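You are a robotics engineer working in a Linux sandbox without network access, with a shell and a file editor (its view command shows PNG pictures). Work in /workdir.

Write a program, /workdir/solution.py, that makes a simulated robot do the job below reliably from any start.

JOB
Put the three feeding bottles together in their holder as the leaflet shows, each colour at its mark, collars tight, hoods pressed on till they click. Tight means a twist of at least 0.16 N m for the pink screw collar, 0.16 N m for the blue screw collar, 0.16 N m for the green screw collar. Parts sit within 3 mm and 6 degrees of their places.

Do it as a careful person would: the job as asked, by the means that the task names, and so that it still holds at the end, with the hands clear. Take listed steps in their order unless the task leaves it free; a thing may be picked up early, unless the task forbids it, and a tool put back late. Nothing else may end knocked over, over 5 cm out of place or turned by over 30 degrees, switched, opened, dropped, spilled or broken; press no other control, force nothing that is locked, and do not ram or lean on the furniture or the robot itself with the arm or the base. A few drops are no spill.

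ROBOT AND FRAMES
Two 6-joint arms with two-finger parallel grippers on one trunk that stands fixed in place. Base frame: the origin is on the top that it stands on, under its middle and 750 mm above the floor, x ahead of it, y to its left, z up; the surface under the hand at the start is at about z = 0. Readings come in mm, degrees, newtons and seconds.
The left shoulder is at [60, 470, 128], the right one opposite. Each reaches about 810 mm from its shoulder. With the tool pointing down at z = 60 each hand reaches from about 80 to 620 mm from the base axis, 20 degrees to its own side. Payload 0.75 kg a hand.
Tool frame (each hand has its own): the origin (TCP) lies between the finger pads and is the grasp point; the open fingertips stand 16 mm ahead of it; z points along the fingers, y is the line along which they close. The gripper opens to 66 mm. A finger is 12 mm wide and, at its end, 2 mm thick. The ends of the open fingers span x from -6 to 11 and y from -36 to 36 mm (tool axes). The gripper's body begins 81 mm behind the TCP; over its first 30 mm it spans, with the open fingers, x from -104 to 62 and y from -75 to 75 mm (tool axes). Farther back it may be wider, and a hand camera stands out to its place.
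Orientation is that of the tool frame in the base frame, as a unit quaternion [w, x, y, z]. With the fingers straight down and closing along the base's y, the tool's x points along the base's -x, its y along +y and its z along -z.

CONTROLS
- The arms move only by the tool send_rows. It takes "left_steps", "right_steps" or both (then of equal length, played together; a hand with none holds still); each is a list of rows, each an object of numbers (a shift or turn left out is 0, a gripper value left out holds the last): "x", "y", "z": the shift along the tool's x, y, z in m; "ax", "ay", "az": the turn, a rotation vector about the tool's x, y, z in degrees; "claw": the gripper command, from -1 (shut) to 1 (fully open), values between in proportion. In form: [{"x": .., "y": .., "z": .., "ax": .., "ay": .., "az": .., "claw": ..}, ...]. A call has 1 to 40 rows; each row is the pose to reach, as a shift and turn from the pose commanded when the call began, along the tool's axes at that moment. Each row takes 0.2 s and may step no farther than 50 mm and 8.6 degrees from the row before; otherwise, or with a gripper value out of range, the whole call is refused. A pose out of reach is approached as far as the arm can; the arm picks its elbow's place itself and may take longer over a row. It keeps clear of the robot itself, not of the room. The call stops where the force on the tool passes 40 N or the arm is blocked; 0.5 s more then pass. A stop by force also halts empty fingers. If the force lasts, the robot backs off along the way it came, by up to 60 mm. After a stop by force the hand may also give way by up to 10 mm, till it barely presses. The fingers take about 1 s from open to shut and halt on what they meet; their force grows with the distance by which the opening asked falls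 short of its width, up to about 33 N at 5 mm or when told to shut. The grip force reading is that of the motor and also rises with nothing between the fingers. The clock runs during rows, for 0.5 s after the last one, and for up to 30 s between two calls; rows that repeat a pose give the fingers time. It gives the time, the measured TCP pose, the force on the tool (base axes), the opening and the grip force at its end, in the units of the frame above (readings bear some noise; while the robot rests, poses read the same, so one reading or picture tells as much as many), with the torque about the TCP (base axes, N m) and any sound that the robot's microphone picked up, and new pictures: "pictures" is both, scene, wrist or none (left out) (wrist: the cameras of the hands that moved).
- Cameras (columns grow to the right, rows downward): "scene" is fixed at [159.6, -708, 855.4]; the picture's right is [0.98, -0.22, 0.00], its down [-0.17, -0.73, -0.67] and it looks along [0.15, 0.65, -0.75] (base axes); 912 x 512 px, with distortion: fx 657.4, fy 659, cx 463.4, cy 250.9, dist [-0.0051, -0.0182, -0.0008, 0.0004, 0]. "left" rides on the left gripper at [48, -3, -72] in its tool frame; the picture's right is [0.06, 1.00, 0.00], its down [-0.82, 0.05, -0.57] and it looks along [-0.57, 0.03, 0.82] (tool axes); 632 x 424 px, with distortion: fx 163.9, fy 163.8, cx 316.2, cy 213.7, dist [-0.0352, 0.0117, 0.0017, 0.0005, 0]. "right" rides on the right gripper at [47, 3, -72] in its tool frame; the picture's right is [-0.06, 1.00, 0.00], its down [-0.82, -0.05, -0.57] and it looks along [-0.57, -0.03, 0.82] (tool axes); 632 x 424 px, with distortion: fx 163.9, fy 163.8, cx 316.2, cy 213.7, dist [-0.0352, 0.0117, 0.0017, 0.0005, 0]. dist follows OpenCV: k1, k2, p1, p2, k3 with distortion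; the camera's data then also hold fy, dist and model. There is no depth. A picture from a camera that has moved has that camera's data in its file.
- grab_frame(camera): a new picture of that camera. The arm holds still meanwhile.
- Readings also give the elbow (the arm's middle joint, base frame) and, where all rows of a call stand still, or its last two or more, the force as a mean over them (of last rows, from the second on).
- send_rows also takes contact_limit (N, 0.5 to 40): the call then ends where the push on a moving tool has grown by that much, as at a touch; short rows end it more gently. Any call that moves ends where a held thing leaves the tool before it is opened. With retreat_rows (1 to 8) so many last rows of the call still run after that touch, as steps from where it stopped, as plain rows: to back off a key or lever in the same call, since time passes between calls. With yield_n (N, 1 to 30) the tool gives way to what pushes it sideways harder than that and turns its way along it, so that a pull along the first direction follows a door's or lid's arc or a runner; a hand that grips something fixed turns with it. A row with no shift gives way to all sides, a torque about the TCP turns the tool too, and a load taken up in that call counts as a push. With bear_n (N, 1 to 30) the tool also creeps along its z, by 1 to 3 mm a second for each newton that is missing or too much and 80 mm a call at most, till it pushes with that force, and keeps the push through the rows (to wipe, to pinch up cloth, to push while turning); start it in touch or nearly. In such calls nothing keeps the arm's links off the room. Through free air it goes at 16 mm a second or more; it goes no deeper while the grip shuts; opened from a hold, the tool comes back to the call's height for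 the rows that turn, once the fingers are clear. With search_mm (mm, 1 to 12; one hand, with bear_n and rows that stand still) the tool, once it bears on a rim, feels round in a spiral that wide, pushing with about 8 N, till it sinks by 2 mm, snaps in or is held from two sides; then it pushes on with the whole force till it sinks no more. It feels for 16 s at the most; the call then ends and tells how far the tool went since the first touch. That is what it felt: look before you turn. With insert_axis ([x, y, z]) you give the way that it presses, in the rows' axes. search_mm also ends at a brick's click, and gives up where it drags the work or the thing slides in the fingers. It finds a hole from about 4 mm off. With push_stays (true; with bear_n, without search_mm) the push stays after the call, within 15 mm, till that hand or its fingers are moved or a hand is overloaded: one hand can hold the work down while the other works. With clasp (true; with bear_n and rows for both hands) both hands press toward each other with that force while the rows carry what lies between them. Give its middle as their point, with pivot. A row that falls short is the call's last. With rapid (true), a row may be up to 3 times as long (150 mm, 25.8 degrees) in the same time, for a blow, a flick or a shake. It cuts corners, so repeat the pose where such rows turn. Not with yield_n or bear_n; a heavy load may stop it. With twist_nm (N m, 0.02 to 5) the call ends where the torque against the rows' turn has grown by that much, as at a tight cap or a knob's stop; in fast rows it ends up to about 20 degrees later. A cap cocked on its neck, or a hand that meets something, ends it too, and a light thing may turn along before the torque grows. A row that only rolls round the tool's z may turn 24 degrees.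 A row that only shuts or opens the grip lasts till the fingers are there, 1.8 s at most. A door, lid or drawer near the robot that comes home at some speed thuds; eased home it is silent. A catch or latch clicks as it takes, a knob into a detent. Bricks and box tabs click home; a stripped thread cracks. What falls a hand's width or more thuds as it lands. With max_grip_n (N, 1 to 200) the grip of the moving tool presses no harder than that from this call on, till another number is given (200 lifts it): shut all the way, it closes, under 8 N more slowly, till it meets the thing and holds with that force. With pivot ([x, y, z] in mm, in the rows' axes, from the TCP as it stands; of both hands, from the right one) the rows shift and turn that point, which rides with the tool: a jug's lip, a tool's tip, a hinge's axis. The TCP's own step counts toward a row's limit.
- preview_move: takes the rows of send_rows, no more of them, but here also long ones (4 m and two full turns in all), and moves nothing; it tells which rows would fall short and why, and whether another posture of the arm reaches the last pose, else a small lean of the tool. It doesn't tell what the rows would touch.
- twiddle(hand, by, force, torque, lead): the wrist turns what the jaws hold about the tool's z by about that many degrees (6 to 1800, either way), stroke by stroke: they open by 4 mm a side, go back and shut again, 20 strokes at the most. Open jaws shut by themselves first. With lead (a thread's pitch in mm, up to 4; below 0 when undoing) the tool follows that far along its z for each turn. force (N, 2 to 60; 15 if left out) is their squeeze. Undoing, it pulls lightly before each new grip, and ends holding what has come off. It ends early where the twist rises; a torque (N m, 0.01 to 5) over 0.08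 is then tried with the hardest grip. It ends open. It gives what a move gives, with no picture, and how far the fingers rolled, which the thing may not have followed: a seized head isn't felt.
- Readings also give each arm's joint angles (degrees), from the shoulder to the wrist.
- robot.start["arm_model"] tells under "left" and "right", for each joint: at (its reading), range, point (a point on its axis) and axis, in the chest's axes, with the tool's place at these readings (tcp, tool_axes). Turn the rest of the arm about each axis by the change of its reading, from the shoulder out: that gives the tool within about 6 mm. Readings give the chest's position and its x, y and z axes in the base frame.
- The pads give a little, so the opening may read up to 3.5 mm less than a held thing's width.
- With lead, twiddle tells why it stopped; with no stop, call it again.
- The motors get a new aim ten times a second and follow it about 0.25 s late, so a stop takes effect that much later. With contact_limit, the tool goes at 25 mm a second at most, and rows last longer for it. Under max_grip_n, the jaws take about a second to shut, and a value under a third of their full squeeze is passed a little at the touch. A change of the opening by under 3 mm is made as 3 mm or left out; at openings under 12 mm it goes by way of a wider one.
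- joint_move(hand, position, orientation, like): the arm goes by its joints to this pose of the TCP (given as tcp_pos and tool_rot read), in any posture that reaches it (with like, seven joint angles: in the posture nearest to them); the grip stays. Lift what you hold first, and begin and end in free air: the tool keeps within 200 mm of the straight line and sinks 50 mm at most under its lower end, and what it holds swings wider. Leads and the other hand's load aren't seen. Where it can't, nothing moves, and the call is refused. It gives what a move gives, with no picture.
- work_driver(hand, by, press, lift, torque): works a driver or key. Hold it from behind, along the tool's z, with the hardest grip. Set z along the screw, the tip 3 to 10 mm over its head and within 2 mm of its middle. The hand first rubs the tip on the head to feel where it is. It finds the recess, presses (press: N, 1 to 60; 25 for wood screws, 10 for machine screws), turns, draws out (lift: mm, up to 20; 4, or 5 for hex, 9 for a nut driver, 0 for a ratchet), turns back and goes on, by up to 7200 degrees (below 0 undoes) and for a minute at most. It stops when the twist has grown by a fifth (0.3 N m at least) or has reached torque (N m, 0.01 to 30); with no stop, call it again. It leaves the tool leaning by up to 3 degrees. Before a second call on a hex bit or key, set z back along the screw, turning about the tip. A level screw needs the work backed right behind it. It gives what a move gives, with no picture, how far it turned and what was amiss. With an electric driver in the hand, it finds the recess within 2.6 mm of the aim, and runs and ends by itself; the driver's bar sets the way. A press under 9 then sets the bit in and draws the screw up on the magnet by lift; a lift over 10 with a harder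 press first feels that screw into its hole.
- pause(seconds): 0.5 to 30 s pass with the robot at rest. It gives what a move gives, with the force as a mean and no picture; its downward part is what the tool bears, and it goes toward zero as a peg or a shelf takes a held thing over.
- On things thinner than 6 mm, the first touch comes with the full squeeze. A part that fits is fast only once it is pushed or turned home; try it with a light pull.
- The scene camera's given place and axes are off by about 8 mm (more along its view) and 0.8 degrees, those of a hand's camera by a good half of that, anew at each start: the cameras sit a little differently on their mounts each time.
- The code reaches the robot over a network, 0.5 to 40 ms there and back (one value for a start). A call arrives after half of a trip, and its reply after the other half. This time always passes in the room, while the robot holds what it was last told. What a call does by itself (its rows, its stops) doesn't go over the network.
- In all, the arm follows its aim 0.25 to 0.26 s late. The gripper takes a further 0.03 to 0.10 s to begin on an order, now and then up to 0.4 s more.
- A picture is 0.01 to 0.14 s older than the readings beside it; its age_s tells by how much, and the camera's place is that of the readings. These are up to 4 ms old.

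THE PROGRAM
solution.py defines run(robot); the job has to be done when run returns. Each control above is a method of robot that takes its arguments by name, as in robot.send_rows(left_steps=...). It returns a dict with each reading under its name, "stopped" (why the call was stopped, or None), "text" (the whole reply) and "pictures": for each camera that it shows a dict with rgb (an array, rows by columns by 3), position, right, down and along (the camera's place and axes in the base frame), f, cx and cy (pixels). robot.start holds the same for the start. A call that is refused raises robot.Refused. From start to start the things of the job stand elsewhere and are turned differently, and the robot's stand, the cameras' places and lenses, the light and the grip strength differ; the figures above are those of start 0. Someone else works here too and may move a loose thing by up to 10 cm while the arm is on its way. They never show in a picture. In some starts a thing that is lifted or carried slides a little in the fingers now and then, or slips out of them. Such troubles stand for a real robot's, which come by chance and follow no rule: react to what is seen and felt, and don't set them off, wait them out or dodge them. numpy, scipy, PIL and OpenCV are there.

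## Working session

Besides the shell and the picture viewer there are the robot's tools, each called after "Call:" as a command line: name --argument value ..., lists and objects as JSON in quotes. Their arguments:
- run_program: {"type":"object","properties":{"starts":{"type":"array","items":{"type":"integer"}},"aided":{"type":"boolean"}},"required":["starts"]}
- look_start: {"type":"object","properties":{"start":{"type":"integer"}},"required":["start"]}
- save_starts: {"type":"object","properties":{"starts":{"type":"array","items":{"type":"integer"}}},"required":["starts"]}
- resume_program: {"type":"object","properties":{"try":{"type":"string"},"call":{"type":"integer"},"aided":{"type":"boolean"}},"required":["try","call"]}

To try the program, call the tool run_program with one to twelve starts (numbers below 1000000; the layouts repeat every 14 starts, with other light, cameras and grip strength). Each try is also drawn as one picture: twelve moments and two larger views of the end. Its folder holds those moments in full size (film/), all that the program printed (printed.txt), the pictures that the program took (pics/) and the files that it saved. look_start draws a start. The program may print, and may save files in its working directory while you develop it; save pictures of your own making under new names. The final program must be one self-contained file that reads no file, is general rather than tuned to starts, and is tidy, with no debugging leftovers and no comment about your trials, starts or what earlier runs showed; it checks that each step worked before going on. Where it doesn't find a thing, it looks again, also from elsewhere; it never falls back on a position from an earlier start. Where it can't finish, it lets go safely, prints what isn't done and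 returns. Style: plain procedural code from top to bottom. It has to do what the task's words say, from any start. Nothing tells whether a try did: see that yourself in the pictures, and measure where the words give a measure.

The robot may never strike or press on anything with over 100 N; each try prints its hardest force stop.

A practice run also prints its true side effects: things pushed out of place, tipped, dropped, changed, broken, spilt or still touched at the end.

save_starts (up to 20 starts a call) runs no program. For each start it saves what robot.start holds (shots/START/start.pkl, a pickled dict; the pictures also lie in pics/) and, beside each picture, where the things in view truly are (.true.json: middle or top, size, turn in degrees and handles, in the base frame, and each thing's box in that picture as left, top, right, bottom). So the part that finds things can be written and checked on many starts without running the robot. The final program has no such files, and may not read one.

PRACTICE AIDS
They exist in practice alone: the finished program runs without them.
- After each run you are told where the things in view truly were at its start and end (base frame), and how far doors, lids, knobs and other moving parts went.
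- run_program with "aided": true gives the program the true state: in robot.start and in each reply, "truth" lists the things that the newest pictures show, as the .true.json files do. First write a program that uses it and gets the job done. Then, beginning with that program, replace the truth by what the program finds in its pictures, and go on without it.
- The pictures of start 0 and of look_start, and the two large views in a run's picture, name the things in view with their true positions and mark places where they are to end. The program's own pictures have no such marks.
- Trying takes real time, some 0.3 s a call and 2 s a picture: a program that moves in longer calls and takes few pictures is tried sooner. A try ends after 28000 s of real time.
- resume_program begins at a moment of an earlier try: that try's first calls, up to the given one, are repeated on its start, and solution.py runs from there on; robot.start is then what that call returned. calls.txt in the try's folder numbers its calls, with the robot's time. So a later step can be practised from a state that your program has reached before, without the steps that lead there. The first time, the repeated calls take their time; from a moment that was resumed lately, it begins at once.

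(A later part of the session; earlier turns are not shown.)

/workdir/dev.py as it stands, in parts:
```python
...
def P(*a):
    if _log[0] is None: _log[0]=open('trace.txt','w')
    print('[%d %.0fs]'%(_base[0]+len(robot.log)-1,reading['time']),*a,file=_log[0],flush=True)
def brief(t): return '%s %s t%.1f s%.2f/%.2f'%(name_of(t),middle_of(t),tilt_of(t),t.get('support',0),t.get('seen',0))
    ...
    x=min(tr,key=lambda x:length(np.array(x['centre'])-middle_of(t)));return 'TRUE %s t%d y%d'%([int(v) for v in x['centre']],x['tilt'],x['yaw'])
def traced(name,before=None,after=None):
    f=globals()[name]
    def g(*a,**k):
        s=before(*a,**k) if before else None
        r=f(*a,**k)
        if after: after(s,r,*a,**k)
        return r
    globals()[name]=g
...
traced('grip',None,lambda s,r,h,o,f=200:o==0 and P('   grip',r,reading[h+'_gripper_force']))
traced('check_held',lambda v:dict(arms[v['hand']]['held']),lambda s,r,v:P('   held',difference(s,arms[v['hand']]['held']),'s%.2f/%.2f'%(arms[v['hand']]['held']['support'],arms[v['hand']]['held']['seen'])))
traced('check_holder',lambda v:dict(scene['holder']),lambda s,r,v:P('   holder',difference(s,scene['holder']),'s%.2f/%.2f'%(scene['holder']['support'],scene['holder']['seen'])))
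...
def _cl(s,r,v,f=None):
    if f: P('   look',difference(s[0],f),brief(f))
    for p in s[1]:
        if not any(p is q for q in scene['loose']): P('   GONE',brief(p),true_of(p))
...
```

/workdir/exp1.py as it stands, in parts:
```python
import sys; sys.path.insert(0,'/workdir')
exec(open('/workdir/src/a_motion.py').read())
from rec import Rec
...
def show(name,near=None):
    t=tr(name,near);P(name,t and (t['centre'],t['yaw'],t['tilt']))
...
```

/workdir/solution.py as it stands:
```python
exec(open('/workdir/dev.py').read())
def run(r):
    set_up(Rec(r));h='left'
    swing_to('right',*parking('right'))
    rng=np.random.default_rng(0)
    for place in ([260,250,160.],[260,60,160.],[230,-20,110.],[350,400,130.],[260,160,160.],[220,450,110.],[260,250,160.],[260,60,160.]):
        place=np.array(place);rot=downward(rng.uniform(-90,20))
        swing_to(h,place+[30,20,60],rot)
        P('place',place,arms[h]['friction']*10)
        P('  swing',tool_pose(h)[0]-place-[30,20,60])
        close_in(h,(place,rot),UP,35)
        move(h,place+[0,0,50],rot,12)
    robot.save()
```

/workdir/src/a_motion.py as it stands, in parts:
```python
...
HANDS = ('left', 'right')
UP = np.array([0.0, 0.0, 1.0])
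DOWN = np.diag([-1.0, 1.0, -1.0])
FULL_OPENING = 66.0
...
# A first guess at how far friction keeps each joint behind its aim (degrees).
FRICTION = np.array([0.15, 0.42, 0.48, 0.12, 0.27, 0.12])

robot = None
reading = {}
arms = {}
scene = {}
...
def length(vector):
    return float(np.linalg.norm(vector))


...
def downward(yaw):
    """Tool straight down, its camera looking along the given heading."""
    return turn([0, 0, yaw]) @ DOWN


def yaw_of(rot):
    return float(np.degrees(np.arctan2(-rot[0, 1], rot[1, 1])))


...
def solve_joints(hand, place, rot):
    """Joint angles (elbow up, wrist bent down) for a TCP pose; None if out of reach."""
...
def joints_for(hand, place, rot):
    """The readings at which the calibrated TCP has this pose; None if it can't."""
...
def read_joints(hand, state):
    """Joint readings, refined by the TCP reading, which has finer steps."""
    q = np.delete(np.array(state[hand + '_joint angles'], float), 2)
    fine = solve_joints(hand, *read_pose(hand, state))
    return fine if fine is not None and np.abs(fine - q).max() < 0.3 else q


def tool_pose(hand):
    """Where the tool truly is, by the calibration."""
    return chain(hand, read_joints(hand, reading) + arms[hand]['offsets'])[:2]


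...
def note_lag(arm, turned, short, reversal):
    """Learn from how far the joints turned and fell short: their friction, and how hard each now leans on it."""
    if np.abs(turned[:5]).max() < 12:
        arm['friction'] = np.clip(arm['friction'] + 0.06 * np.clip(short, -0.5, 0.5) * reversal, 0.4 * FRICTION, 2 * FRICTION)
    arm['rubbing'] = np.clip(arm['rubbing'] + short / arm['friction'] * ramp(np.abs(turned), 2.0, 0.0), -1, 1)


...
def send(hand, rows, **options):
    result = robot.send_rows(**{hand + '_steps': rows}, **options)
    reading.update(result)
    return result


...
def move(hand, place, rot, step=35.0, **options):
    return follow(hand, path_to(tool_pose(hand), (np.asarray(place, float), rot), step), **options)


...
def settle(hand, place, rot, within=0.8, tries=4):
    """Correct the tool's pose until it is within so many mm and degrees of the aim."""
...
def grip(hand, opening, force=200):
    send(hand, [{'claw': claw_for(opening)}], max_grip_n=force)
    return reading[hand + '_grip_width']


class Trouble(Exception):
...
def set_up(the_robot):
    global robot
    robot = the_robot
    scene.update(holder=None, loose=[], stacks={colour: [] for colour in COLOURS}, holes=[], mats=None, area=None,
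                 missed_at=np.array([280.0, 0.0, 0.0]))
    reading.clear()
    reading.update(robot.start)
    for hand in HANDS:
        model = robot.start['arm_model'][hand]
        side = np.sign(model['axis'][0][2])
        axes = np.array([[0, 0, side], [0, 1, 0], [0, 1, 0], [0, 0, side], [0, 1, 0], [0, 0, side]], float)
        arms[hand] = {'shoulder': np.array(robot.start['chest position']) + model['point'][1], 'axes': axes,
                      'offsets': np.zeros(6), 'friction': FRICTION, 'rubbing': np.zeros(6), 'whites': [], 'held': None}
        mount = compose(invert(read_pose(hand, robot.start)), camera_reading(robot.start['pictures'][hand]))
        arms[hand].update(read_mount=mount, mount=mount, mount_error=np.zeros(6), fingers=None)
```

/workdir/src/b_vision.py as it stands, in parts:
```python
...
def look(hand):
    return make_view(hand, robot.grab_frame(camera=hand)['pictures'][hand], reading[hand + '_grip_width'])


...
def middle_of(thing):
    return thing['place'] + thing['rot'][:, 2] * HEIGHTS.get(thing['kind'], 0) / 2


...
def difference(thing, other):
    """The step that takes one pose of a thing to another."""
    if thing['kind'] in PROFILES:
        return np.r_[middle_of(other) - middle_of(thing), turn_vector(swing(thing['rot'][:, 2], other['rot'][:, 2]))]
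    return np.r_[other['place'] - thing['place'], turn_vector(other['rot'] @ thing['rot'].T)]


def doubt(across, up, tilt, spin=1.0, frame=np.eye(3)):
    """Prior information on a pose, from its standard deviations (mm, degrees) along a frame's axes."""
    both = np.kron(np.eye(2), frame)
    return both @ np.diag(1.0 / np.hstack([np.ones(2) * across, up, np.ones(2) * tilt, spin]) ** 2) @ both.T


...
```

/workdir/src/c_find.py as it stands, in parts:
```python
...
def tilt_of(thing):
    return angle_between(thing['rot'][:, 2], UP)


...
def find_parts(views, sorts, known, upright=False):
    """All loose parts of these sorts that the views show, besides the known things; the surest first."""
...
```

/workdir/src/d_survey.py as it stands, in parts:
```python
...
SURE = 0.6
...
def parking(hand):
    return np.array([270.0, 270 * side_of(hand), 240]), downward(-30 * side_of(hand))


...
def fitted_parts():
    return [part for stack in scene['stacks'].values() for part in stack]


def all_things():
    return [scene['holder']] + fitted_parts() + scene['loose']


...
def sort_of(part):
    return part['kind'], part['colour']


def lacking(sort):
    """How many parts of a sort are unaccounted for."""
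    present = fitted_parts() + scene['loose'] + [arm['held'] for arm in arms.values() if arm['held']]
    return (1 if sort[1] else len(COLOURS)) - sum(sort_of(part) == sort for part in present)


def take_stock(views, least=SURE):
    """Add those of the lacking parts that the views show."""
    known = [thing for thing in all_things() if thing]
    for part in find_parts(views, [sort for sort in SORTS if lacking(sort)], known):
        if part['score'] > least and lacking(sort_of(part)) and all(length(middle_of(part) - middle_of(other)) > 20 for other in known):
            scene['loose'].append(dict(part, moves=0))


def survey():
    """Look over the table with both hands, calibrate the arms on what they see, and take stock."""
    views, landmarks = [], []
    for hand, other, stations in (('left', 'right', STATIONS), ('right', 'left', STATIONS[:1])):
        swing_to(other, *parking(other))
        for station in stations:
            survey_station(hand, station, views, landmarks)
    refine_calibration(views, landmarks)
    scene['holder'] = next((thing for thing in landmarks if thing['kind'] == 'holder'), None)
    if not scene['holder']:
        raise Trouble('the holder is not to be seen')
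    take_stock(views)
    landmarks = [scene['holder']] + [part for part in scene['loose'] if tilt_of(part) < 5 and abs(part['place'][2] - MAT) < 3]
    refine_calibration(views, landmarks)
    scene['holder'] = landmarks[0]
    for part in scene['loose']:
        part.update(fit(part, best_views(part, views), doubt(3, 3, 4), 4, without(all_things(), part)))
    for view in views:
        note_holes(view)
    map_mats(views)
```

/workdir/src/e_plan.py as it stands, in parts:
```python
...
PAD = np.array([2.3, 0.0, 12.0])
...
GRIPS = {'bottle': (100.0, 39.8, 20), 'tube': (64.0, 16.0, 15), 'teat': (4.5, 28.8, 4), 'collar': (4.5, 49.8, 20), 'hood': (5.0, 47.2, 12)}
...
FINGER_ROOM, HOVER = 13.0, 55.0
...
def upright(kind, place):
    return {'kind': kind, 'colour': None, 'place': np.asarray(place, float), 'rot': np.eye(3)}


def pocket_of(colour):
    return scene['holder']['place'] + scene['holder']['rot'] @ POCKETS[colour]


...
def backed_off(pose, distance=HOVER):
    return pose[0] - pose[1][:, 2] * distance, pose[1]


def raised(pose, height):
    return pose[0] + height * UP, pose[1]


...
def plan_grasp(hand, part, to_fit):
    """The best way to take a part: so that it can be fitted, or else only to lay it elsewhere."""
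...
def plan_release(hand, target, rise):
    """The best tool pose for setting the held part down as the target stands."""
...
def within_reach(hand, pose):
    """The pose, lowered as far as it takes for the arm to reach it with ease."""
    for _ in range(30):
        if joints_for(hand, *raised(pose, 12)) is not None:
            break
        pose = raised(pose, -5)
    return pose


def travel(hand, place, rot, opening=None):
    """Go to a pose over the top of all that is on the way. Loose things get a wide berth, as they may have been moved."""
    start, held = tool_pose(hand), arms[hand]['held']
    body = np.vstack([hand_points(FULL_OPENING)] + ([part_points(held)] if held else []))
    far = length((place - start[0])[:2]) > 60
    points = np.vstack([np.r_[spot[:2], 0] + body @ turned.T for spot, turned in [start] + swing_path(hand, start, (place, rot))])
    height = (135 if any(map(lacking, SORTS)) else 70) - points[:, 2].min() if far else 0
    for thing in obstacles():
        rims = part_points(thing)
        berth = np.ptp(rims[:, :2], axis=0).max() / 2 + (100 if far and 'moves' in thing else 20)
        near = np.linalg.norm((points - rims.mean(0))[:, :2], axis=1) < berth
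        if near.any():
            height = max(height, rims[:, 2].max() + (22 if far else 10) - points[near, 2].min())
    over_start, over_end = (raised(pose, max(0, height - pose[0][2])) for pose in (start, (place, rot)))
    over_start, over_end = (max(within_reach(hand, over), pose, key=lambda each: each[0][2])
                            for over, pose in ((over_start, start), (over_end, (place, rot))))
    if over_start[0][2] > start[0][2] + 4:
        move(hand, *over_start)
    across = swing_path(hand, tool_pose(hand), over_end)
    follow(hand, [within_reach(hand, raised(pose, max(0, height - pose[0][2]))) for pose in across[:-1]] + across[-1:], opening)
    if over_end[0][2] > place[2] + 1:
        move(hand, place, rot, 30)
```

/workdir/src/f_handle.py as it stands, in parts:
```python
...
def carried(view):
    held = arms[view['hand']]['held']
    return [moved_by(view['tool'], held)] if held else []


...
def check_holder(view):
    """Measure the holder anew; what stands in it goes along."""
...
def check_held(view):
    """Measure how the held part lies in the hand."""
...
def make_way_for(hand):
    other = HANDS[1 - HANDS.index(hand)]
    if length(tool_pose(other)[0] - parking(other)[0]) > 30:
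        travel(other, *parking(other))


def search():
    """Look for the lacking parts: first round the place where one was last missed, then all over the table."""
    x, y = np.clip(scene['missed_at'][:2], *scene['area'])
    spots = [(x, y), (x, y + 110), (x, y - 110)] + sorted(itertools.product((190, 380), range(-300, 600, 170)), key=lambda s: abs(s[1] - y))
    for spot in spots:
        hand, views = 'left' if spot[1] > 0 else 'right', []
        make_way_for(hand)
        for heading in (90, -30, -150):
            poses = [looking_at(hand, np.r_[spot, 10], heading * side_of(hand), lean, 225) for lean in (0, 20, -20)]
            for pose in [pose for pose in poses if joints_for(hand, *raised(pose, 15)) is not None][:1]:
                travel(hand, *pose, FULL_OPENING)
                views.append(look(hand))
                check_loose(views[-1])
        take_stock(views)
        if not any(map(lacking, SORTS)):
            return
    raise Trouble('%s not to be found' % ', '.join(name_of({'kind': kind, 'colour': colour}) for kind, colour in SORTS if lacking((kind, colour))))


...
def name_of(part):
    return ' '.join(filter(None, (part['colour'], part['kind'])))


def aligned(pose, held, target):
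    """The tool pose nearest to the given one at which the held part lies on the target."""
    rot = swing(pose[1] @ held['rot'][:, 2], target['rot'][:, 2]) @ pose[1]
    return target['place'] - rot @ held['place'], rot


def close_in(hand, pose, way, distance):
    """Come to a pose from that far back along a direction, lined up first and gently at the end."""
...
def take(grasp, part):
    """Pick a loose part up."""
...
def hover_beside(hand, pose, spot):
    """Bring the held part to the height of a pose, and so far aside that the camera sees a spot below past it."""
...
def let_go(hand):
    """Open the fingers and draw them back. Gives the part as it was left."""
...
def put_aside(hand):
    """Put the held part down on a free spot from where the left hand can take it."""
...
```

```bash
cd /workdir && python3 - <<'EOF'
s=open('src/a_motion.py').read()
s=s.replace("FRICTION = np.array([0.15, 0.42, 0.48, 0.12, 0.27, 0.12])","FRICTION = np.array([0.15, 0.48, 0.4, 0.13, 0.21, 0.15])")
s=s.replace("if np.abs(turned[:5]).max() < 12:","if np.abs(turned[:5]).max() < 4:").replace("+ 0.06 * np.clip(short","+ 0.035 * np.clip(short").replace("0.4 * FRICTION, 2 * FRICTION","0.5 * FRICTION, 2 * FRICTION")
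open('src/a_motion.py','w').write(s)

s=open('src/e_plan.py').read()
old=s[s.index("    for _ in range(30):\n        if joints_for(hand, *raised(pose, 12))"):s.index("def travel")]
new='''    for drop in range(0, 150, 5):
        if joints_for(hand, *raised(pose, 12 - drop)) is not None:
            return raised(pose, -drop)
    return pose


'''
s=s.replace(old,new)
open('src/e_plan.py','w').write(s)

s=open('src/d_survey.py').read()
old=s[s.index("def take_stock"):s.index("def survey():")]
new='''def take_stock(views, least=SURE):
    """Add those of the lacking parts that the views show. Away from the job's area they have to be plainer."""
    known = [thing for thing in all_things() if thing]
    for part in find_parts(views, [sort for sort in SORTS if lacking(sort)], known):
        astray = scene['area'] and length(part['place'][:2] - np.clip(part['place'][:2], *scene['area'])) > 0
        apart = all(length(middle_of(part) - middle_of(other)) > 20 for other in known)
        if part['score'] > max(least, (SURE + 0.1) * bool(astray)) and apart and lacking(sort_of(part)):
            scene['loose'].append(dict(part, moves=0))


'''
s=s.replace(old,new)
open('src/d_survey.py','w').write(s)

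s=open('src/f_handle.py').read()
s=s.replace("    raise Trouble('%s not to be found' % ', '.join(name_of({'kind': kind, 'colour': colour}) for kind, colour in SORTS if lacking((kind, colour))))",
"    scene['patience'] -= PATIENCE // 2\n    raise Trouble('not to be found: ' + ', '.join(name_of({'kind': sort[0], 'colour': sort[1]}) for sort in SORTS if lacking(sort)))")
open('src/f_handle.py','w').write(s)

s=open('src/a_motion.py').read()
s=s.replace("robot = None\n","# So many setbacks in a row end the job.\nPATIENCE = 10\n\nrobot = None\n")
s=s.replace("missed_at=np.array([280.0, 0.0, 0.0]))","missed_at=np.array([280.0, 0.0, 0.0]), patience=PATIENCE)")
open('src/a_motion.py','w').write(s)
EOF
cat > src/g_job.py <<'EOF'


# ---------------------------------------------------------------- assembling

# The kinds in the leaflet's order, with the height of each one's foot when it is set on and when it is home.
SEATS = {'bottle': (11.0, 11.0), 'tube': (63.0, 63.0), 'teat': (125.0, 125.0), 'collar': (115.5, 111.0), 'hood': (132.0, 130.0)}
KINDS = list(SEATS)
TIGHT = 0.16


def top_of(colour):
    return max([POCKET_TOP] + [part['place'][2] + HEIGHTS[part['kind']] for part in scene['stacks'][colour]])


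def seated(kind, colour, home=False):
    """A part as it sits on the bottle of that colour. Below 'sunk' it is hidden in what holds it."""
    sunk = {'bottle': POCKET_TOP + 4, 'tube': SEATS['bottle'][1] + HEIGHTS['bottle'] - 1}.get(kind, 0)
    return dict(upright(kind, pocket_of(colour) + SEATS[kind][home] * UP), colour=None if kind in ('tube', 'teat') else colour, sunk=sunk,
                fast=home or kind not in ('collar', 'hood'), checks=0)


def measure_seated(part, views, prior, reach=8):
    """Fit a part in the holder to the views; the parts under it hide nothing of it."""
    others = [other for other in fitted_parts() + scene['loose'] if length((other['place'] - part['place'])[:2]) > 15]
    return fit(part, views, prior, reach, others + carried(views[0]))


def pointing_down(hand, place, roll):
    """The pose straight down at a place with the wrist's last joint at this reading."""
    return place, downward(solve_joints(hand, place, DOWN)[5] - arms[hand]['offsets'][5] - roll)


def inspect(colour):
    """Look from two sides at the topmost part on a bottle. Unless it sits in its place, it counts as loose or lost."""
    stack, views = scene['stacks'][colour], []
    part, roll = stack[-1], read_joints('left', reading)[5]
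    over = np.r_[part['place'][:2], top_of(colour) + 45]
    make_way_for('left')
    if length(tool_pose('left')[0] - over) > 35:
        travel('left', *pointing_down('left', over, roll), FULL_OPENING)
    views.append(look('left'))
    travel('left', *pointing_down('left', over, roll - np.copysign(110, roll)), FULL_OPENING)
    views.append(look('left'))
    for reach in (8, 16):
        found = measure_seated(part, views, doubt(4, 5, 6), reach)
        if found['support'] > 0.55:
            break
    off = found['place'] - part['place'] + (found['rot'][:, 2] - UP) * HEIGHTS[part['kind']] * 0.8
    if found['support'] > 0.45 and length(off[:2]) < 3.2 and abs(off[2] - 1) < 3 and tilt_of(found) < 5.5:
        part['checks'] = abs(part['checks']) + 1
        scene['patience'] = PATIENCE if part['checks'] == 1 else scene['patience']
        return
    stack.pop()
    scene['missed_at'] = found['place']
    if found['support'] > 0.45:
        scene['loose'].append(dict(found, moves=2))
    raise Trouble('the %s does not sit in its place' % name_of(part))


def set_on(colour):
    """Set the part in the left hand on its place."""
    kind, stack = arms['left']['held']['kind'], scene['stacks'][colour]
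    arms['left']['held']['tries'] -= 1
    rise = top_of(colour) - SEATS[kind][0] + 12
    release = plan_release('left', seated(kind, colour), rise)
    if not release:
        raise Trouble('there is no way to the place of the %s' % kind)
    make_way_for('left')
    view = hover_beside('left', raised(release['pose'], rise + 12), pocket_of(colour) + top_of(colour) * UP)
    check_held(view)
    check_holder(view)
    target = seated(kind, colour)
    if stack:
        under = measure_seated(stack[-1], [view], doubt(1.5, 0.7, 0.5), 4)
        if under['support'] > 0.45:
            target['place'][:2] = middle_of(under)[:2]
        elif stack[-1]['checks'] == 1:
            stack[-1]['checks'] = -1
            raise Trouble('the %s on the %s bottle is not to be seen' % (stack[-1]['kind'], colour))
    pose = aligned(release['pose'], arms['left']['held'], target)
    close_in('left', raised(pose, -1.5), UP, rise)
    if tool_pose('left')[0][2] > pose[0][2] + 6:
        move('left', *raised(pose, rise), 12)
        raise Trouble('the %s does not go onto its place' % kind)
    stack.append(seated(kind, colour))
    let_go('left')


def roll_rows(degrees, step):
    count = int(np.ceil(abs(degrees) / step))
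    return [{'az': degrees * (k + 1) / count} for k in range(count)]


def twist_reading():
    return reading['left_moment'][2]


def tighten(colour):
    """Screw a collar down and twist it tight. The push keeps the bottle from turning in its pocket."""
    collar = scene['stacks'][colour][-1]
    foot, free = collar['place'][2], []
    grasp_height = GRIPS['collar'][0] + 16
    for stroke in range(7):
        pose = pointing_down('left', pocket_of(colour) + (foot + grasp_height) * UP, -160)
        if stroke == 0:
            travel('left', *backed_off(pose), FULL_OPENING)
            view = look('left')
            check_holder(view)
            pose = pointing_down('left', pocket_of(colour) + (foot + grasp_height) * UP, -160)
            if not close_in('left', pose, UP, HOVER - 10):
                raise Trouble('the way to the %s collar is blocked' % colour)
        else:
            send('left', roll_rows(-160 - read_joints('left', reading)[5], 23))
            free.append(twist_reading())
        settle('left', *pose)
        if abs(grip('left', 0) - GRIPS['collar'][1]) > 4:
            raise Trouble('the fingers have missed the %s collar' % colour)
        twists = []
        if stroke < 2:
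            send('left', roll_rows(315, 20), bear_n=10)
            foot = max(SEATS['collar'][1], foot - 2.6)
        else:
            for _ in range(5):
                send('left', roll_rows(24, 4), bear_n=18, push_stays=True)
                twists.append(twist_reading())
                P('twist', stroke, twists[-1], tool_pose('left')[0], reading['left_force'], reading['left_gripper_force'])
        P('stroke', stroke, twist_reading(), free, tool_pose('left')[0] - pose[0], reading['left_force'], reading['stopped'])
        grip('left', FULL_OPENING)
        if twists:
            break
    scene['stacks'][colour][-1] = seated('collar', colour, True)
    move('left', *backed_off(tool_pose('left')), 14)


def press_on(colour):
    """Press a hood down with the fingertips till it clicks."""
    hood = scene['stacks'][colour][-1]
    pose = tool_pose('left')
    rot = downward(yaw_of(pose[1]))
    pose = hood['place'] + (HEIGHTS['hood'] + 16) * UP - rot @ [PAD[0], 0, 0], rot
    travel('left', *raised(pose, 15), 14)
    settle('left', *raised(pose, 15))
    settle('left', *raised(pose, 4))
    for push in (12, 20, 30):
        result = send('left', [{}] * 10, bear_n=push, push_stays=True)
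        P('press', push, tool_pose('left')[0] - pose[0], reading['left_force'], result['text'][-300:], [k for k in result if 'sound' in k])
    scene['stacks'][colour][-1] = seated('hood', colour, True)
    move('left', *raised(pose, 30), 14, opening=FULL_OPENING)


# ---------------------------------------------------------------- the job

def fetch(kind, colours):
    """Take up the handiest part of a kind for the left hand to fit, or else one that has to be laid ready for it."""
    parts = [part for part in scene['loose'] if part['kind'] == kind and part['colour'] in colours + [None]]
    grasps = [(plan_grasp('left', part, True), part) for part in parts]
    grasps = [(grasp, part) for grasp, part in grasps if grasp and grasp['hardship'] < 2 + 5 * part['moves']]
    grasps = grasps or [(plan_grasp(hand, part, False), part) for part in parts for hand in HANDS]
    grasps = [(grasp, part) for grasp, part in grasps if grasp]
    if not grasps:
        raise Trouble('no %s can be taken' % kind)
    take(*min(grasps, key=lambda pair: pair[0]['total']))


def is_done(stack, level):
    return len(stack) > level and stack[level]['fast'] and stack[level]['checks'] > 0


def work_left():
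    """Each kind of part that some bottles still lack, with their colours, in the leaflet's order."""
    lacks = [(kind, [colour for colour in COLOURS if not is_done(scene['stacks'][colour], level)]) for level, kind in enumerate(KINDS)]
    return [(kind, colours) for kind, colours in lacks if colours]


def take_next_step():
    kind, colours = work_left()[0]
    holding = [hand for hand in HANDS if arms[hand]['held']]
    unchecked = [colour for colour, stack in scene['stacks'].items() if stack and stack[-1]['checks'] <= 0]
    unfastened = [colour for colour in colours if len(scene['stacks'][colour]) > KINDS.index(kind)]
    if holding and arms[holding[0]]['held']['tries'] > 0 and not unchecked:
        set_on(arms['left']['held']['colour'] or colours[0])
    elif holding:
        put_aside(holding[0])
    elif unchecked:
        inspect(unchecked[0])
    elif unfastened:
        (tighten if kind == 'collar' else press_on)(unfastened[0])
    elif any(map(lacking, SORTS)):
        search()
    else:
        fetch(kind, colours)


def recover():
    """After trouble, take note of a part that was lost and lift the hands clear."""
    for hand, arm in arms.items():
        reading.update(robot.pause(seconds=0.5))
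        pose = tool_pose(hand)
        if arm['held'] and reading[hand + '_grip_width'] < 0.6 * arm['held']['width']:
            arm['held'], scene['missed_at'] = None, pose[0]
        if pose[0][2] < 200:
            try:
                move(hand, *within_reach(hand, raised(pose, 40)), 14)
            except Trouble:
                pass


def run(the_robot):
    set_up(the_robot)
    survey()
    while work_left() and scene['patience'] > 0:
        try:
            take_next_step()
        except Trouble as trouble:
            print(trouble)
            scene['patience'] -= 1
            recover()
    for hand in HANDS:
        travel(hand, *parking(hand))
EOF
python3 - <<'EOF'
s=open('/workdir/dev.py').read()
s=s.replace("""'s%.2f/%.2f'%(arms[v['hand']]['held']['support'],arms[v['hand']]['held']['seen'])))""","""'s%.2f/%.2f'%(arms[v['hand']]['held']['support'],arms[v['hand']]['held']['seen']),err_of(carried(v)[0]),'w%.1f'%v['opening']))""")
s=s.replace("def traced(","""def err_of(t):
    tr=[x for x in (robot.truth or []) if x['name'].endswith(t['kind']) and (not t['colour'] or x['name'].startswith(t['colour']))]
    if not tr: return ''
    x=min(tr,key=lambda x:length(np.array(x['centre'])-middle_of(t)));return 'ERR %s t%.0f/%d'%(middle_of(t)-x['centre'],tilt_of(t),x['tilt'])
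def traced(""")
s=s.replace("P('   look',difference(s[0],f),brief(f))","P('   look',difference(s[0],f),brief(f),err_of(f))")
open('/workdir/dev.py','w').write(s)
EOF
echo "exec(open('/workdir/dev.py').read())" > solution.py; rm -f resume.txt; python3 -c "exec(open('dev.py').read())"
```

```text
(no output)
```

Call:
run_program --starts '[6,3,1]' --aided true

```text
start 6: the program ran to its end; ended at 600 s after 368 calls; force stops 0; side effects: none; picture: runs/016_start6/film.png
truly, at the start (base frame, mm): bottle holder middle [268.0, 167.0, 17.0], turned -91.0 degrees; pink feeding bottle middle [370.0, 445.0, 64.0], turned -90.0 degrees; air vent tube middle [213.0, 444.0, 45.0], turned -15.0 degrees; rubber teat middle [242.0, -13.0, 28.0], turned 48.0 degrees; blue feeding bottle middle [370.0, 370.0, 64.0], turned -90.0 degrees; air vent tube middle [279.0, 459.0, 45.0], turned -75.0 degrees; rubber teat middle [217.0, -105.0, 28.0], turned -98.0 degrees; green feeding bottle middle [372.0, 535.0, 64.0], turned 128.0 degrees; air vent tube middle [181.0, 539.0, 37.0], turned -58.0 degrees; rubber teat middle [188.0, -162.0, 28.0], turned -109.0 degrees; pink screw collar middle [289.0, -190.0, 21.0], turned -98.0 degrees; pink teat hood middle [388.0, -128.0, 29.0], turned -98.0 degrees; blue screw collar middle [309.0, -41.0, 21.0], turned -98.0 degrees; blue teat hood middle [378.0, -202.0, 29.0], turned -98.0 degrees; green screw collar middle [299.0, -116.0, 21.0], turned -98.0 degrees; green teat hood middle [398.0, -53.0, 29.0], turned -98.0 degrees
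truly, at the end (base frame, mm): bottle holder middle [268.0, 167.0, 17.0], turned -91.0 degrees; pink feeding bottle middle [275.0, 248.0, 67.0], turned -130.0 degrees; rubber teat middle [275.0, 246.0, 145.0], turned 58.0 degrees; blue feeding bottle middle [274.0, 166.0, 67.0], turned 156.0 degrees; air vent tube middle [275.0, 247.0, 100.0], turned -119.0 degrees; rubber teat middle [275.0, 166.0, 145.0], turned -133.0 degrees; green feeding bottle middle [273.0, 84.0, 67.0], turned 59.0 degrees; air vent tube middle [274.0, 84.0, 100.0], turned -171.0 degrees; rubber teat middle [274.0, 85.0, 145.0], turned -164.0 degrees; pink screw collar middle [289.0, -191.0, 21.0], turned -98.0 degrees; pink teat hood middle [388.0, -128.0, 29.0], turned -98.0 degrees; blue screw collar middle [274.0, 166.0, 126.0], turned -11.0 degrees; blue teat hood middle [378.0, -203.0, 29.0], turned -98.0 degrees; green screw collar middle [299.0, -116.0, 21.0], turned -98.0 degrees; green teat hood middle [398.0, -54.0, 29.0], turned -98.0 degrees; lantern base middle [426.0, 176.0, 20.0], turned -88.0 degrees
the left hand cannot reach [275. 168. 171.]
the left hand cannot reach [275. 167. 190.]
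the left hand cannot reach [275. 167. 190.]
the left hand cannot reach [275. 167. 190.]
the left hand cannot reach [275. 167. 190.]
the left hand cannot reach [275. 167. 190.]
the left hand cannot reach [275. 167. 190.]
the left hand cannot reach [275. 167. 190.]
the left hand cannot reach [275. 167. 190.]
the left hand cannot reach [275. 167. 190.]
Traceback (most recent call last):
  File "<string>", line 61, in run
  File "/workdir/src/g_job.py", line 219, in run
    travel(hand, *parking(hand))
    ~~~~~~^^^^^^^^^^^^^^^^^^^^^^
  File "/workdir/src/e_plan.py", line 221, in travel
    move(hand, *over_start)
    ~~~~^^^^^^^^^^^^^^^^^^^
  File "/workdir/src/a_motion.py", line 205, in move
    return follow(hand, path_to(tool_pose(hand), (np.asarray(place, float), rot), step), **options)
  File "/workdir/src/a_motion.py", line 178, in follow
    raise Trouble('the %s hand cannot reach %s' % (hand, np.round(poses[-1][0])))
<run_path>.Trouble: the left hand cannot reach [275. 167. 202.]
sim 600 real 751 cpu 71 calls 369 mem 184

start 3: the program ran to its end; ended at 650 s after 400 calls; force stops 0; side effects: bb collar1 is still touched; picture: runs/016_start3/film.png
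truly, at the start (base frame, mm): bottle holder middle [242.0, 186.0, 17.0], turned -81.0 degrees; pink feeding bottle middle [370.0, 445.0, 64.0], turned -90.0 degrees; air vent tube middle [309.0, 429.0, 45.0], turned 81.0 degrees; rubber teat middle [232.0, -20.0, 28.0], turned -90.0 degrees; blue feeding bottle middle [370.0, 370.0, 64.0], turned -90.0 degrees; air vent tube middle [307.0, 494.0, 45.0], turned 106.0 degrees; rubber teat middle [226.0, -78.0, 28.0], turned -79.0 degrees; green feeding bottle middle [370.0, 520.0, 64.0], turned -90.0 degrees; air vent tube middle [211.0, 493.0, 20.0], turned 89.0 degrees; rubber teat middle [214.0, -203.0, 28.0], turned 161.0 degrees; pink screw collar middle [303.0, -185.0, 21.0], turned 100.0 degrees; pink teat hood middle [405.0, -95.0, 29.0], turned -90.0 degrees; blue screw collar middle [315.0, -20.0, 21.0], turned -90.0 degrees; blue teat hood middle [405.0, -170.0, 29.0], turned -90.0 degrees; green screw collar middle [315.0, -95.0, 21.0], turned -90.0 degrees; green teat hood middle [405.0, -20.0, 29.0], turned -90.0 degrees
truly, at the end (base frame, mm): bottle holder middle [242.0, 191.0, 17.0], turned -82.0 degrees; pink feeding bottle middle [236.0, 272.0, 67.0], turned 137.0 degrees; air vent tube middle [235.0, 272.0, 100.0], turned 32.0 degrees; rubber teat middle [235.0, 273.0, 145.0], turned -114.0 degrees; blue feeding bottle middle [217.0, 304.0, 212.0], turned -109.0 degrees; rubber teat middle [281.0, 267.0, 235.0], turned -89.0 degrees; green feeding bottle middle [264.0, 101.0, 71.0], turned -142.0 degrees; rubber teat middle [271.0, 82.0, 146.0], turned -176.0 degrees; pink screw collar middle [303.0, -185.0, 21.0], turned 100.0 degrees; pink teat hood middle [405.0, -95.0, 29.0], turned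 -90.0 degrees; blue screw collar middle [267.0, 275.0, 230.0], turned -110.0 degrees; blue teat hood middle [405.0, -170.0, 29.0], turned -90.0 degrees; green screw collar middle [315.0, -95.0, 21.0], turned -90.0 degrees; green teat hood middle [405.0, -20.0, 29.0], turned -90.0 degrees; bottle drying board middle [310.0, 445.0, 23.0], turned -90.0 degrees; teat drying board middle [320.0, -95.0, 4.0], turned -90.0 degrees
the blue collar does not sit in its place
the teat on the blue bottle is not to be seen
the blue collar does not lie in the hand as it should
the blue collar does not lie in the hand as it should
the blue collar does not lie in the hand as it should
the blue collar does not lie in the hand as it should
the blue collar does not lie in the hand as it should
the blue collar does not lie in the hand as it should
the blue collar does not lie in the hand as it should
the blue collar does not lie in the hand as it should
sim 650 real 909 cpu 100 calls 401 mem 183

start 1: the program ran to its end; ended at 618 s after 394 calls; force stops 0; side effects: none; picture: runs/016_start1/film.png
truly, at the start (base frame, mm): bottle holder middle [238.0, 179.0, 17.0], turned -81.0 degrees; pink feeding bottle middle [370.0, 445.0, 64.0], turned -90.0 degrees; air vent tube middle [249.0, 461.0, 45.0], turned 99.0 degrees; rubber teat middle [193.0, -53.0, 28.0], turned -78.0 degrees; blue feeding bottle middle [370.0, 370.0, 64.0], turned -90.0 degrees; air vent tube middle [193.0, 401.0, 45.0], turned -91.0 degrees; rubber teat middle [220.0, -108.0, 28.0], turned -87.0 degrees; green feeding bottle middle [403.0, 540.0, 64.0], turned -102.0 degrees; air vent tube middle [285.0, 354.0, 45.0], turned -21.0 degrees; rubber teat middle [222.0, -165.0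, 28.0], turned 173.0 degrees; pink screw collar middle [307.0, -178.0, 21.0], turned -87.0 degrees; pink teat hood middle [392.0, -98.0, 29.0], turned -87.0 degrees; blue screw collar middle [298.0, -29.0, 21.0], turned -87.0 degrees; blue teat hood middle [397.0, -173.0, 29.0], turned -87.0 degrees; green screw collar middle [302.0, -103.0, 21.0], turned -87.0 degrees; green teat hood middle [388.0, -23.0, 29.0], turned -87.0 degrees
truly, at the end (base frame, mm): bottle holder middle [238.0, 179.0, 17.0], turned -81.0 degrees; pink feeding bottle middle [231.0, 261.0, 67.0], turned 160.0 degrees; rubber teat middle [231.0, 262.0, 145.0], turned -42.0 degrees; blue feeding bottle middle [244.0, 180.0, 67.0], turned -147.0 degrees; air vent tube middle [256.0, 99.0, 100.0], turned 174.0 degrees; rubber teat middle [244.0, 181.0, 145.0], turned -119.0 degrees; green feeding bottle middle [256.0, 99.0, 67.0], turned -71.0 degrees; air vent tube middle [232.0, 261.0, 100.0], turned -34.0 degrees; rubber teat middle [256.0, 99.0, 145.0], turned 177.0 degrees; pink screw collar middle [307.0, -178.0, 21.0], turned -87.0 degrees; pink teat hood middle [393.0, -98.0, 29.0], turned -87.0 degrees; blue screw collar middle [244.0, 180.0, 126.0], turned -14.0 degrees; blue teat hood middle [397.0, -173.0, 29.0], turned -87.0 degrees; green screw collar middle [303.0, -103.0, 21.0], turned -87.0 degrees; green teat hood middle [388.0, -23.0, 29.0], turned -87.0 degrees; lantern base middle [429.0, 197.0, 20.0], turned -94.0 degrees
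the left hand cannot reach [237. 181. 173.]
the left hand cannot reach [237. 180. 190.]
the left hand cannot reach [237. 181. 190.]
the left hand cannot reach [236. 180. 190.]
the left hand cannot reach [236. 180. 190.]
the left hand cannot reach [236. 180. 190.]
the left hand cannot reach [236. 180. 190.]
the left hand cannot reach [236. 180. 190.]
the left hand cannot reach [236. 180. 190.]
the left hand cannot reach [236. 180. 190.]
Traceback (most recent call last):
  File "<string>", line 61, in run
  File "/workdir/src/g_job.py", line 219, in run
    travel(hand, *parking(hand))
    ~~~~~~^^^^^^^^^^^^^^^^^^^^^^
  File "/workdir/src/e_plan.py", line 221, in travel
    move(hand, *over_start)
    ~~~~^^^^^^^^^^^^^^^^^^^
  File "/workdir/src/a_motion.py", line 205, in move
    return follow(hand, path_to(tool_pose(hand), (np.asarray(place, float), rot), step), **options)
  File "/workdir/src/a_motion.py", line 178, in follow
    raise Trouble('the %s hand cannot reach %s' % (hand, np.round(poses[-1][0])))
<run_path>.Trouble: the left hand cannot reach [236. 180. 202.]
sim 618 real 783 cpu 82 calls 395 mem 184
```

```bash
cd /workdir; awk '/TAKE left teat/{f=1} f' runs/016_start6/trace.txt | cut -c1-170 | grep -v "settle" | head -120
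```

```text
[182 341s] TAKE left teat [245.6 -12.3  27.7] t0.3 s0.73/1.00 a0 h0.5 tries2 TRUE [242, -13, 28] t0 y48
[185 346s]    look [ 0.3 -1.1  0.3 -0.1 -0.   0. ] teat [246.  -13.4  28. ] t0.3 s0.84/1.00 ERR [ 4.  -0.4 -0. ] t0/0
[187 350s]    ease 1 True [ 0.6  1.8 -2. ] [0.6, -0.7, 3.2] 
[189 353s]    ease 1 True [-0.9 -0.2 -0.9] [0.5, -0.9, 2.4] 
[190 355s]    grip 27.8 3.5
[192 357s]    held [-3.4  0.4  2.6 -0.8  3.5  0. ] s0.64/0.68 ERR [ 7.1 -0.7 -3.1] t4/0 w25.1
[192 357s] SET pink
[195 362s]    held [-1.1  0.2  1.8 -1.1  4.   0. ] s0.71/0.72 ERR [ 6.8 -0.8 -6.2] t4/3 w25.1
[195 362s]    holder [ 0.5  0.2  0.  -0.   0.  -0.1] s0.88/0.52
[195 362s]    seated tube 1 [-0.  -1.   0.2  0.1 -0.2  0. ] s0.70/0.90 
[197 365s]    ease 1 True [-0.6  0.7 -2.7] [-0.1, -0.3, 2.6] 
[201 370s]    ease 1 True [ 0.5 -1.4  0.4] [0.8, -0.6, 2.2] 
[206 374s]    seated teat 2 [-0.  -2.   1.3  0.2 -0.2  0. ] s0.83/1.00 TRUE [275, 246, 145] t0 y58
[206 374s] TAKE left teat [ 221.1 -103.6   26.1] t0.4 s0.83/1.00 a12 h1.6 tries2 TRUE [217, -105, 28] t0 y-98
[209 379s]    look [ 0.  -1.7  2.   0.4  0.4 -0. ] teat [ 221.1 -105.3   28.2] t0.2 s0.87/1.00 ERR [ 4.1 -0.3  0.2] t0/0
[214 386s]    ease 1 True [ 0.5  1.1 -3.2] [-0.1, 0.6, 1.4] 
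[219 393s]    ease 1 True [-0.3 -1.   0.8] [-0.4, -1.4, 2.3] 
[220 395s]    grip 27.8 2.3
[222 397s]    held [-1.3  0.  -0.1  0.1  1.4 -0. ] s0.71/0.71 ERR [ 5.8 -2.3 -1.1] t2/0 w26.1
[222 397s] SET blue
[225 402s]    held [ 0.2  0.2  0.1 -0.2  0.1  0.1] s0.75/0.70 ERR [ 4.4 -0.5 -1.5] t0/2 w26.1
[225 402s]    holder [-0.4 -0.2 -0.  -0.   0.   0.1] s0.89/0.34
[225 402s]    seated tube 1 [ 0.1 -0.4  0.8  0.2 -0.2  0. ] s0.78/0.88 
[227 405s]    ease 1 True [-0.1  1.1 -0.8] [-0.4, -0.2, 1.8] 
[230 409s]    ease 1 True [-0.2 -0.1  0.8] [-0.2, -1.6, 5.5] 
[235 414s]    seated teat 2 [-0.7  0.1  1.1 -0.6 -0.5  0. ] s0.85/1.00 TRUE [273, 166, 145] t0 y-88
[235 414s] TAKE right teat [ 192.8 -161.1   26.9] t1.0 s0.78/1.00 a0 h0.4 tries0 TRUE [188, -163, 28] t0 y-108
[239 420s]    look [ 0.1  0.   0.4  0.6 -0.1  0. ] teat [ 192.9 -161.1   27.3] t0.4 s0.86/1.00 ERR [ 4.9  1.9 -0.7] t0/0
[241 423s]    ease 1 True [-0.8 -0.1 -1.7] [0.4, 1.3, 2.2] 
[245 428s]    ease 1 True [-0.2  0.8  1.5] [0.2, 1.4, 2.7] 
[248 432s]    grip 25.0 3.1
[250 434s]    held [-2.2 -0.1  5.3 -0.5  2.4  0. ] s0.72/0.70 ERR [ 6.1  3.6 -5.1] t3/0 w24.8
[250 434s] ASIDE right
[254 440s]    held [ 0.5  0.  -1.8  0.2 -1.6  0. ] s0.68/0.71 ERR [ 6.6  2.5 -3.1] t2/2 w24.8
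[259 447s]    ease 1 True [-0.  -0.1  5.1] [0.0, 1.5, 2.4] 
[261 450s]    ease 1 True [ 0.  -0.   0.2] [0.4, 1.9, 2.2] 
[264 453s]    look [-1.5 -1.1  0.7  0.   0.  -0. ] teat [210.6 -36.1  27.4] t0.3 s0.87/1.00 ERR [ 4.6  1.9 -0.6] t0/0
[264 453s] TAKE left teat [210.6 -36.1  27.4] t0.3 s0.87/1.00 a0 h0.4 tries2 TRUE [206, -38, 28] t0 y-131
[269 462s]    look [-0.9 -2.7  0.7  0.3  0.3 -0. ] teat [209.7 -38.8  28.2] t0.2 s0.85/1.00 ERR [ 3.7 -0.8  0.2] t0/0
[271 466s]    ease 1 True [-0.6 -1.  -2.7] [0.9, -0.3, 1.7] 
[274 470s]    ease 1 True [1.5 0.3 0.8] [0.2, 0.9, 2.1] 
[276 473s]    grip 24.6 1.9
[278 475s]    held [-3.2  0.1  3.1  0.6  3.3  0. ] s0.65/0.69 ERR [ 5.1 -2.9 -3.2] t3/0 w25.0
[278 475s] SET green
[281 479s]    held [ 0.3  0.1 -0.4 -0.2  0.2  0. ] s0.58/0.69 ERR [ 3.2 -2.8 -3.1] t0/3 w25.0
[281 479s]    holder [-0.   0.1  0.  -0.  -0.   0. ] s0.89/0.29
[281 479s]    seated tube 1 [ 1.3 -1.4  0.4  0.1  0.2  0. ] s0.70/0.82 
[283 482s]    ease 1 True [-1.4  0.5 -0.2] [0.1, -1.4, 2.8] 
[286 487s]    ease 1 True [-0.8  0.4  0.5] [-0.4, 1.3, 1.7] 
[291 493s]    seated teat 2 [ 1.1  1.1  2.8 -0.5  0.1  0. ] s0.82/1.00 TRUE [274, 85, 145] t0 y-164
[291 493s] TAKE left blue collar [312.5 -39.5  21.5] t1.0 s0.80/1.00 a12 h0.4 tries2 TRUE [309, -42, 21] t0 y-98
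[294 497s]    look [-0.2 -1.8  0.6  0.1 -0.2  0. ] blue collar [312.3 -41.3  22.2] t1.0 s0.73/1.00 ERR [3.3 0.7 1.2] t1/0
[297 503s]    ease 1 True [-1.6  1.9 -4. ] [-4.1, 6.2, 0.1] 
[302 509s]    ease 1 True [0.  0.2 2.4] [-2.5, 4.5, 0.7] 
[304 512s]    grip 50.1 17.3
[306 514s]    held [ 0.1  0.1 -3.1 -0.1 -0.8  0. ] s0.85/0.83 ERR [3.8 0.8 1. ] t1/0 w50.1
[306 514s] SET blue
[309 519s]    held [ 0.1  0.  -0.3 -0.   0.3  0. ] s0.82/0.83 ERR [1.9 0.7 1.5] t0/1 w50.1
[309 519s]    holder [ 0.1 -0.2  0.   0.   0.  -0.1] s0.89/0.34
[309 519s]    seated teat 1 [-0.6 -0.2  0.2 -0.3 -0.   0. ] s0.84/0.85 
[311 524s]    ease 1 True [-0.3  0.2 -0.5] [1.0, -0.5, 2.2] 
[312 525s]    ease 1 True [ 0.8 -1.1  3.1] [-0.1, 0.5, 2.0] STOP
[317 529s]    seated blue collar 2 [-0.3  0.5  3.1 -3.4 -1.2  0. ] s0.70/1.00 TRUE [273, 166, 128] t0 y-113
[317 529s] TIGHTEN blue
[319 533s]    holder [0.  0.1 0.  0.  0.  0.1] s0.88/0.34
[321 537s]    ease 1 True [-0.1  1.  -1.3] [0.9, -2.4, 2.4] 
[324 541s]    ease 1 True [1.3 0.  0.1] [0.2, -0.1, 2.0] 
[327 545s]    grip 48.5 27.9
[328 546s] stroke 0 0.11 [] [-0.2 -0.2 -1.7] [1.2, -2.0, 11.9] None
[334 557s]    grip 49.1 27.4
[335 559s] stroke 1 0.03 [0.0] [ 0.5 -1.  -0.8] [-0.2, 0.7, 10.3] None
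[342 571s]    grip 49.8 27.6
[343 573s] twist 2 0.07 [276.3 166.  129.2] [-2.0, 2.8, 21.5] 28.0
[344 574s] twist 2 0.06 [276.7 165.9 129. ] [-3.5, 3.6, 21.4] 28.2
[345 576s] twist 2 0.07 [277.3 165.  128.4] [-1.3, 1.8, 21.3] 27.6
[346 578s] twist 2 0.05 [277.3 164.7 127.9] [-1.7, 1.5, 19.8] 27.6
[347 578s] twist 2 0.08 [277.3 164.5 127.8] [-0.9, 0.8, 20.7] 27.3
[347 578s] stroke 2 0.08 [0.0, 0.01] [ 1.7 -2.3 -3.7] [-0.9, 0.8, 20.7] None
[348 579s] TROUBLE the left hand cannot reach [275. 168. 171.]
[350 581s] TROUBLE the left hand cannot reach [275. 167. 190.]
[352 583s] TROUBLE the left hand cannot reach [275. 167. 190.]
[354 586s] TROUBLE the left hand cannot reach [275. 167. 190.]
[356 588s] TROUBLE the left hand cannot reach [275. 167. 190.]
[358 590s] TROUBLE the left hand cannot reach [275. 167. 190.]
[360 592s] TROUBLE the left hand cannot reach [275. 167. 190.]
[362 594s] TROUBLE the left hand cannot reach [275. 167. 190.]
[364 596s] TROUBLE the left hand cannot reach [275. 167. 190.]
[366 598s] TROUBLE the left hand cannot reach [275. 167. 190.]
```

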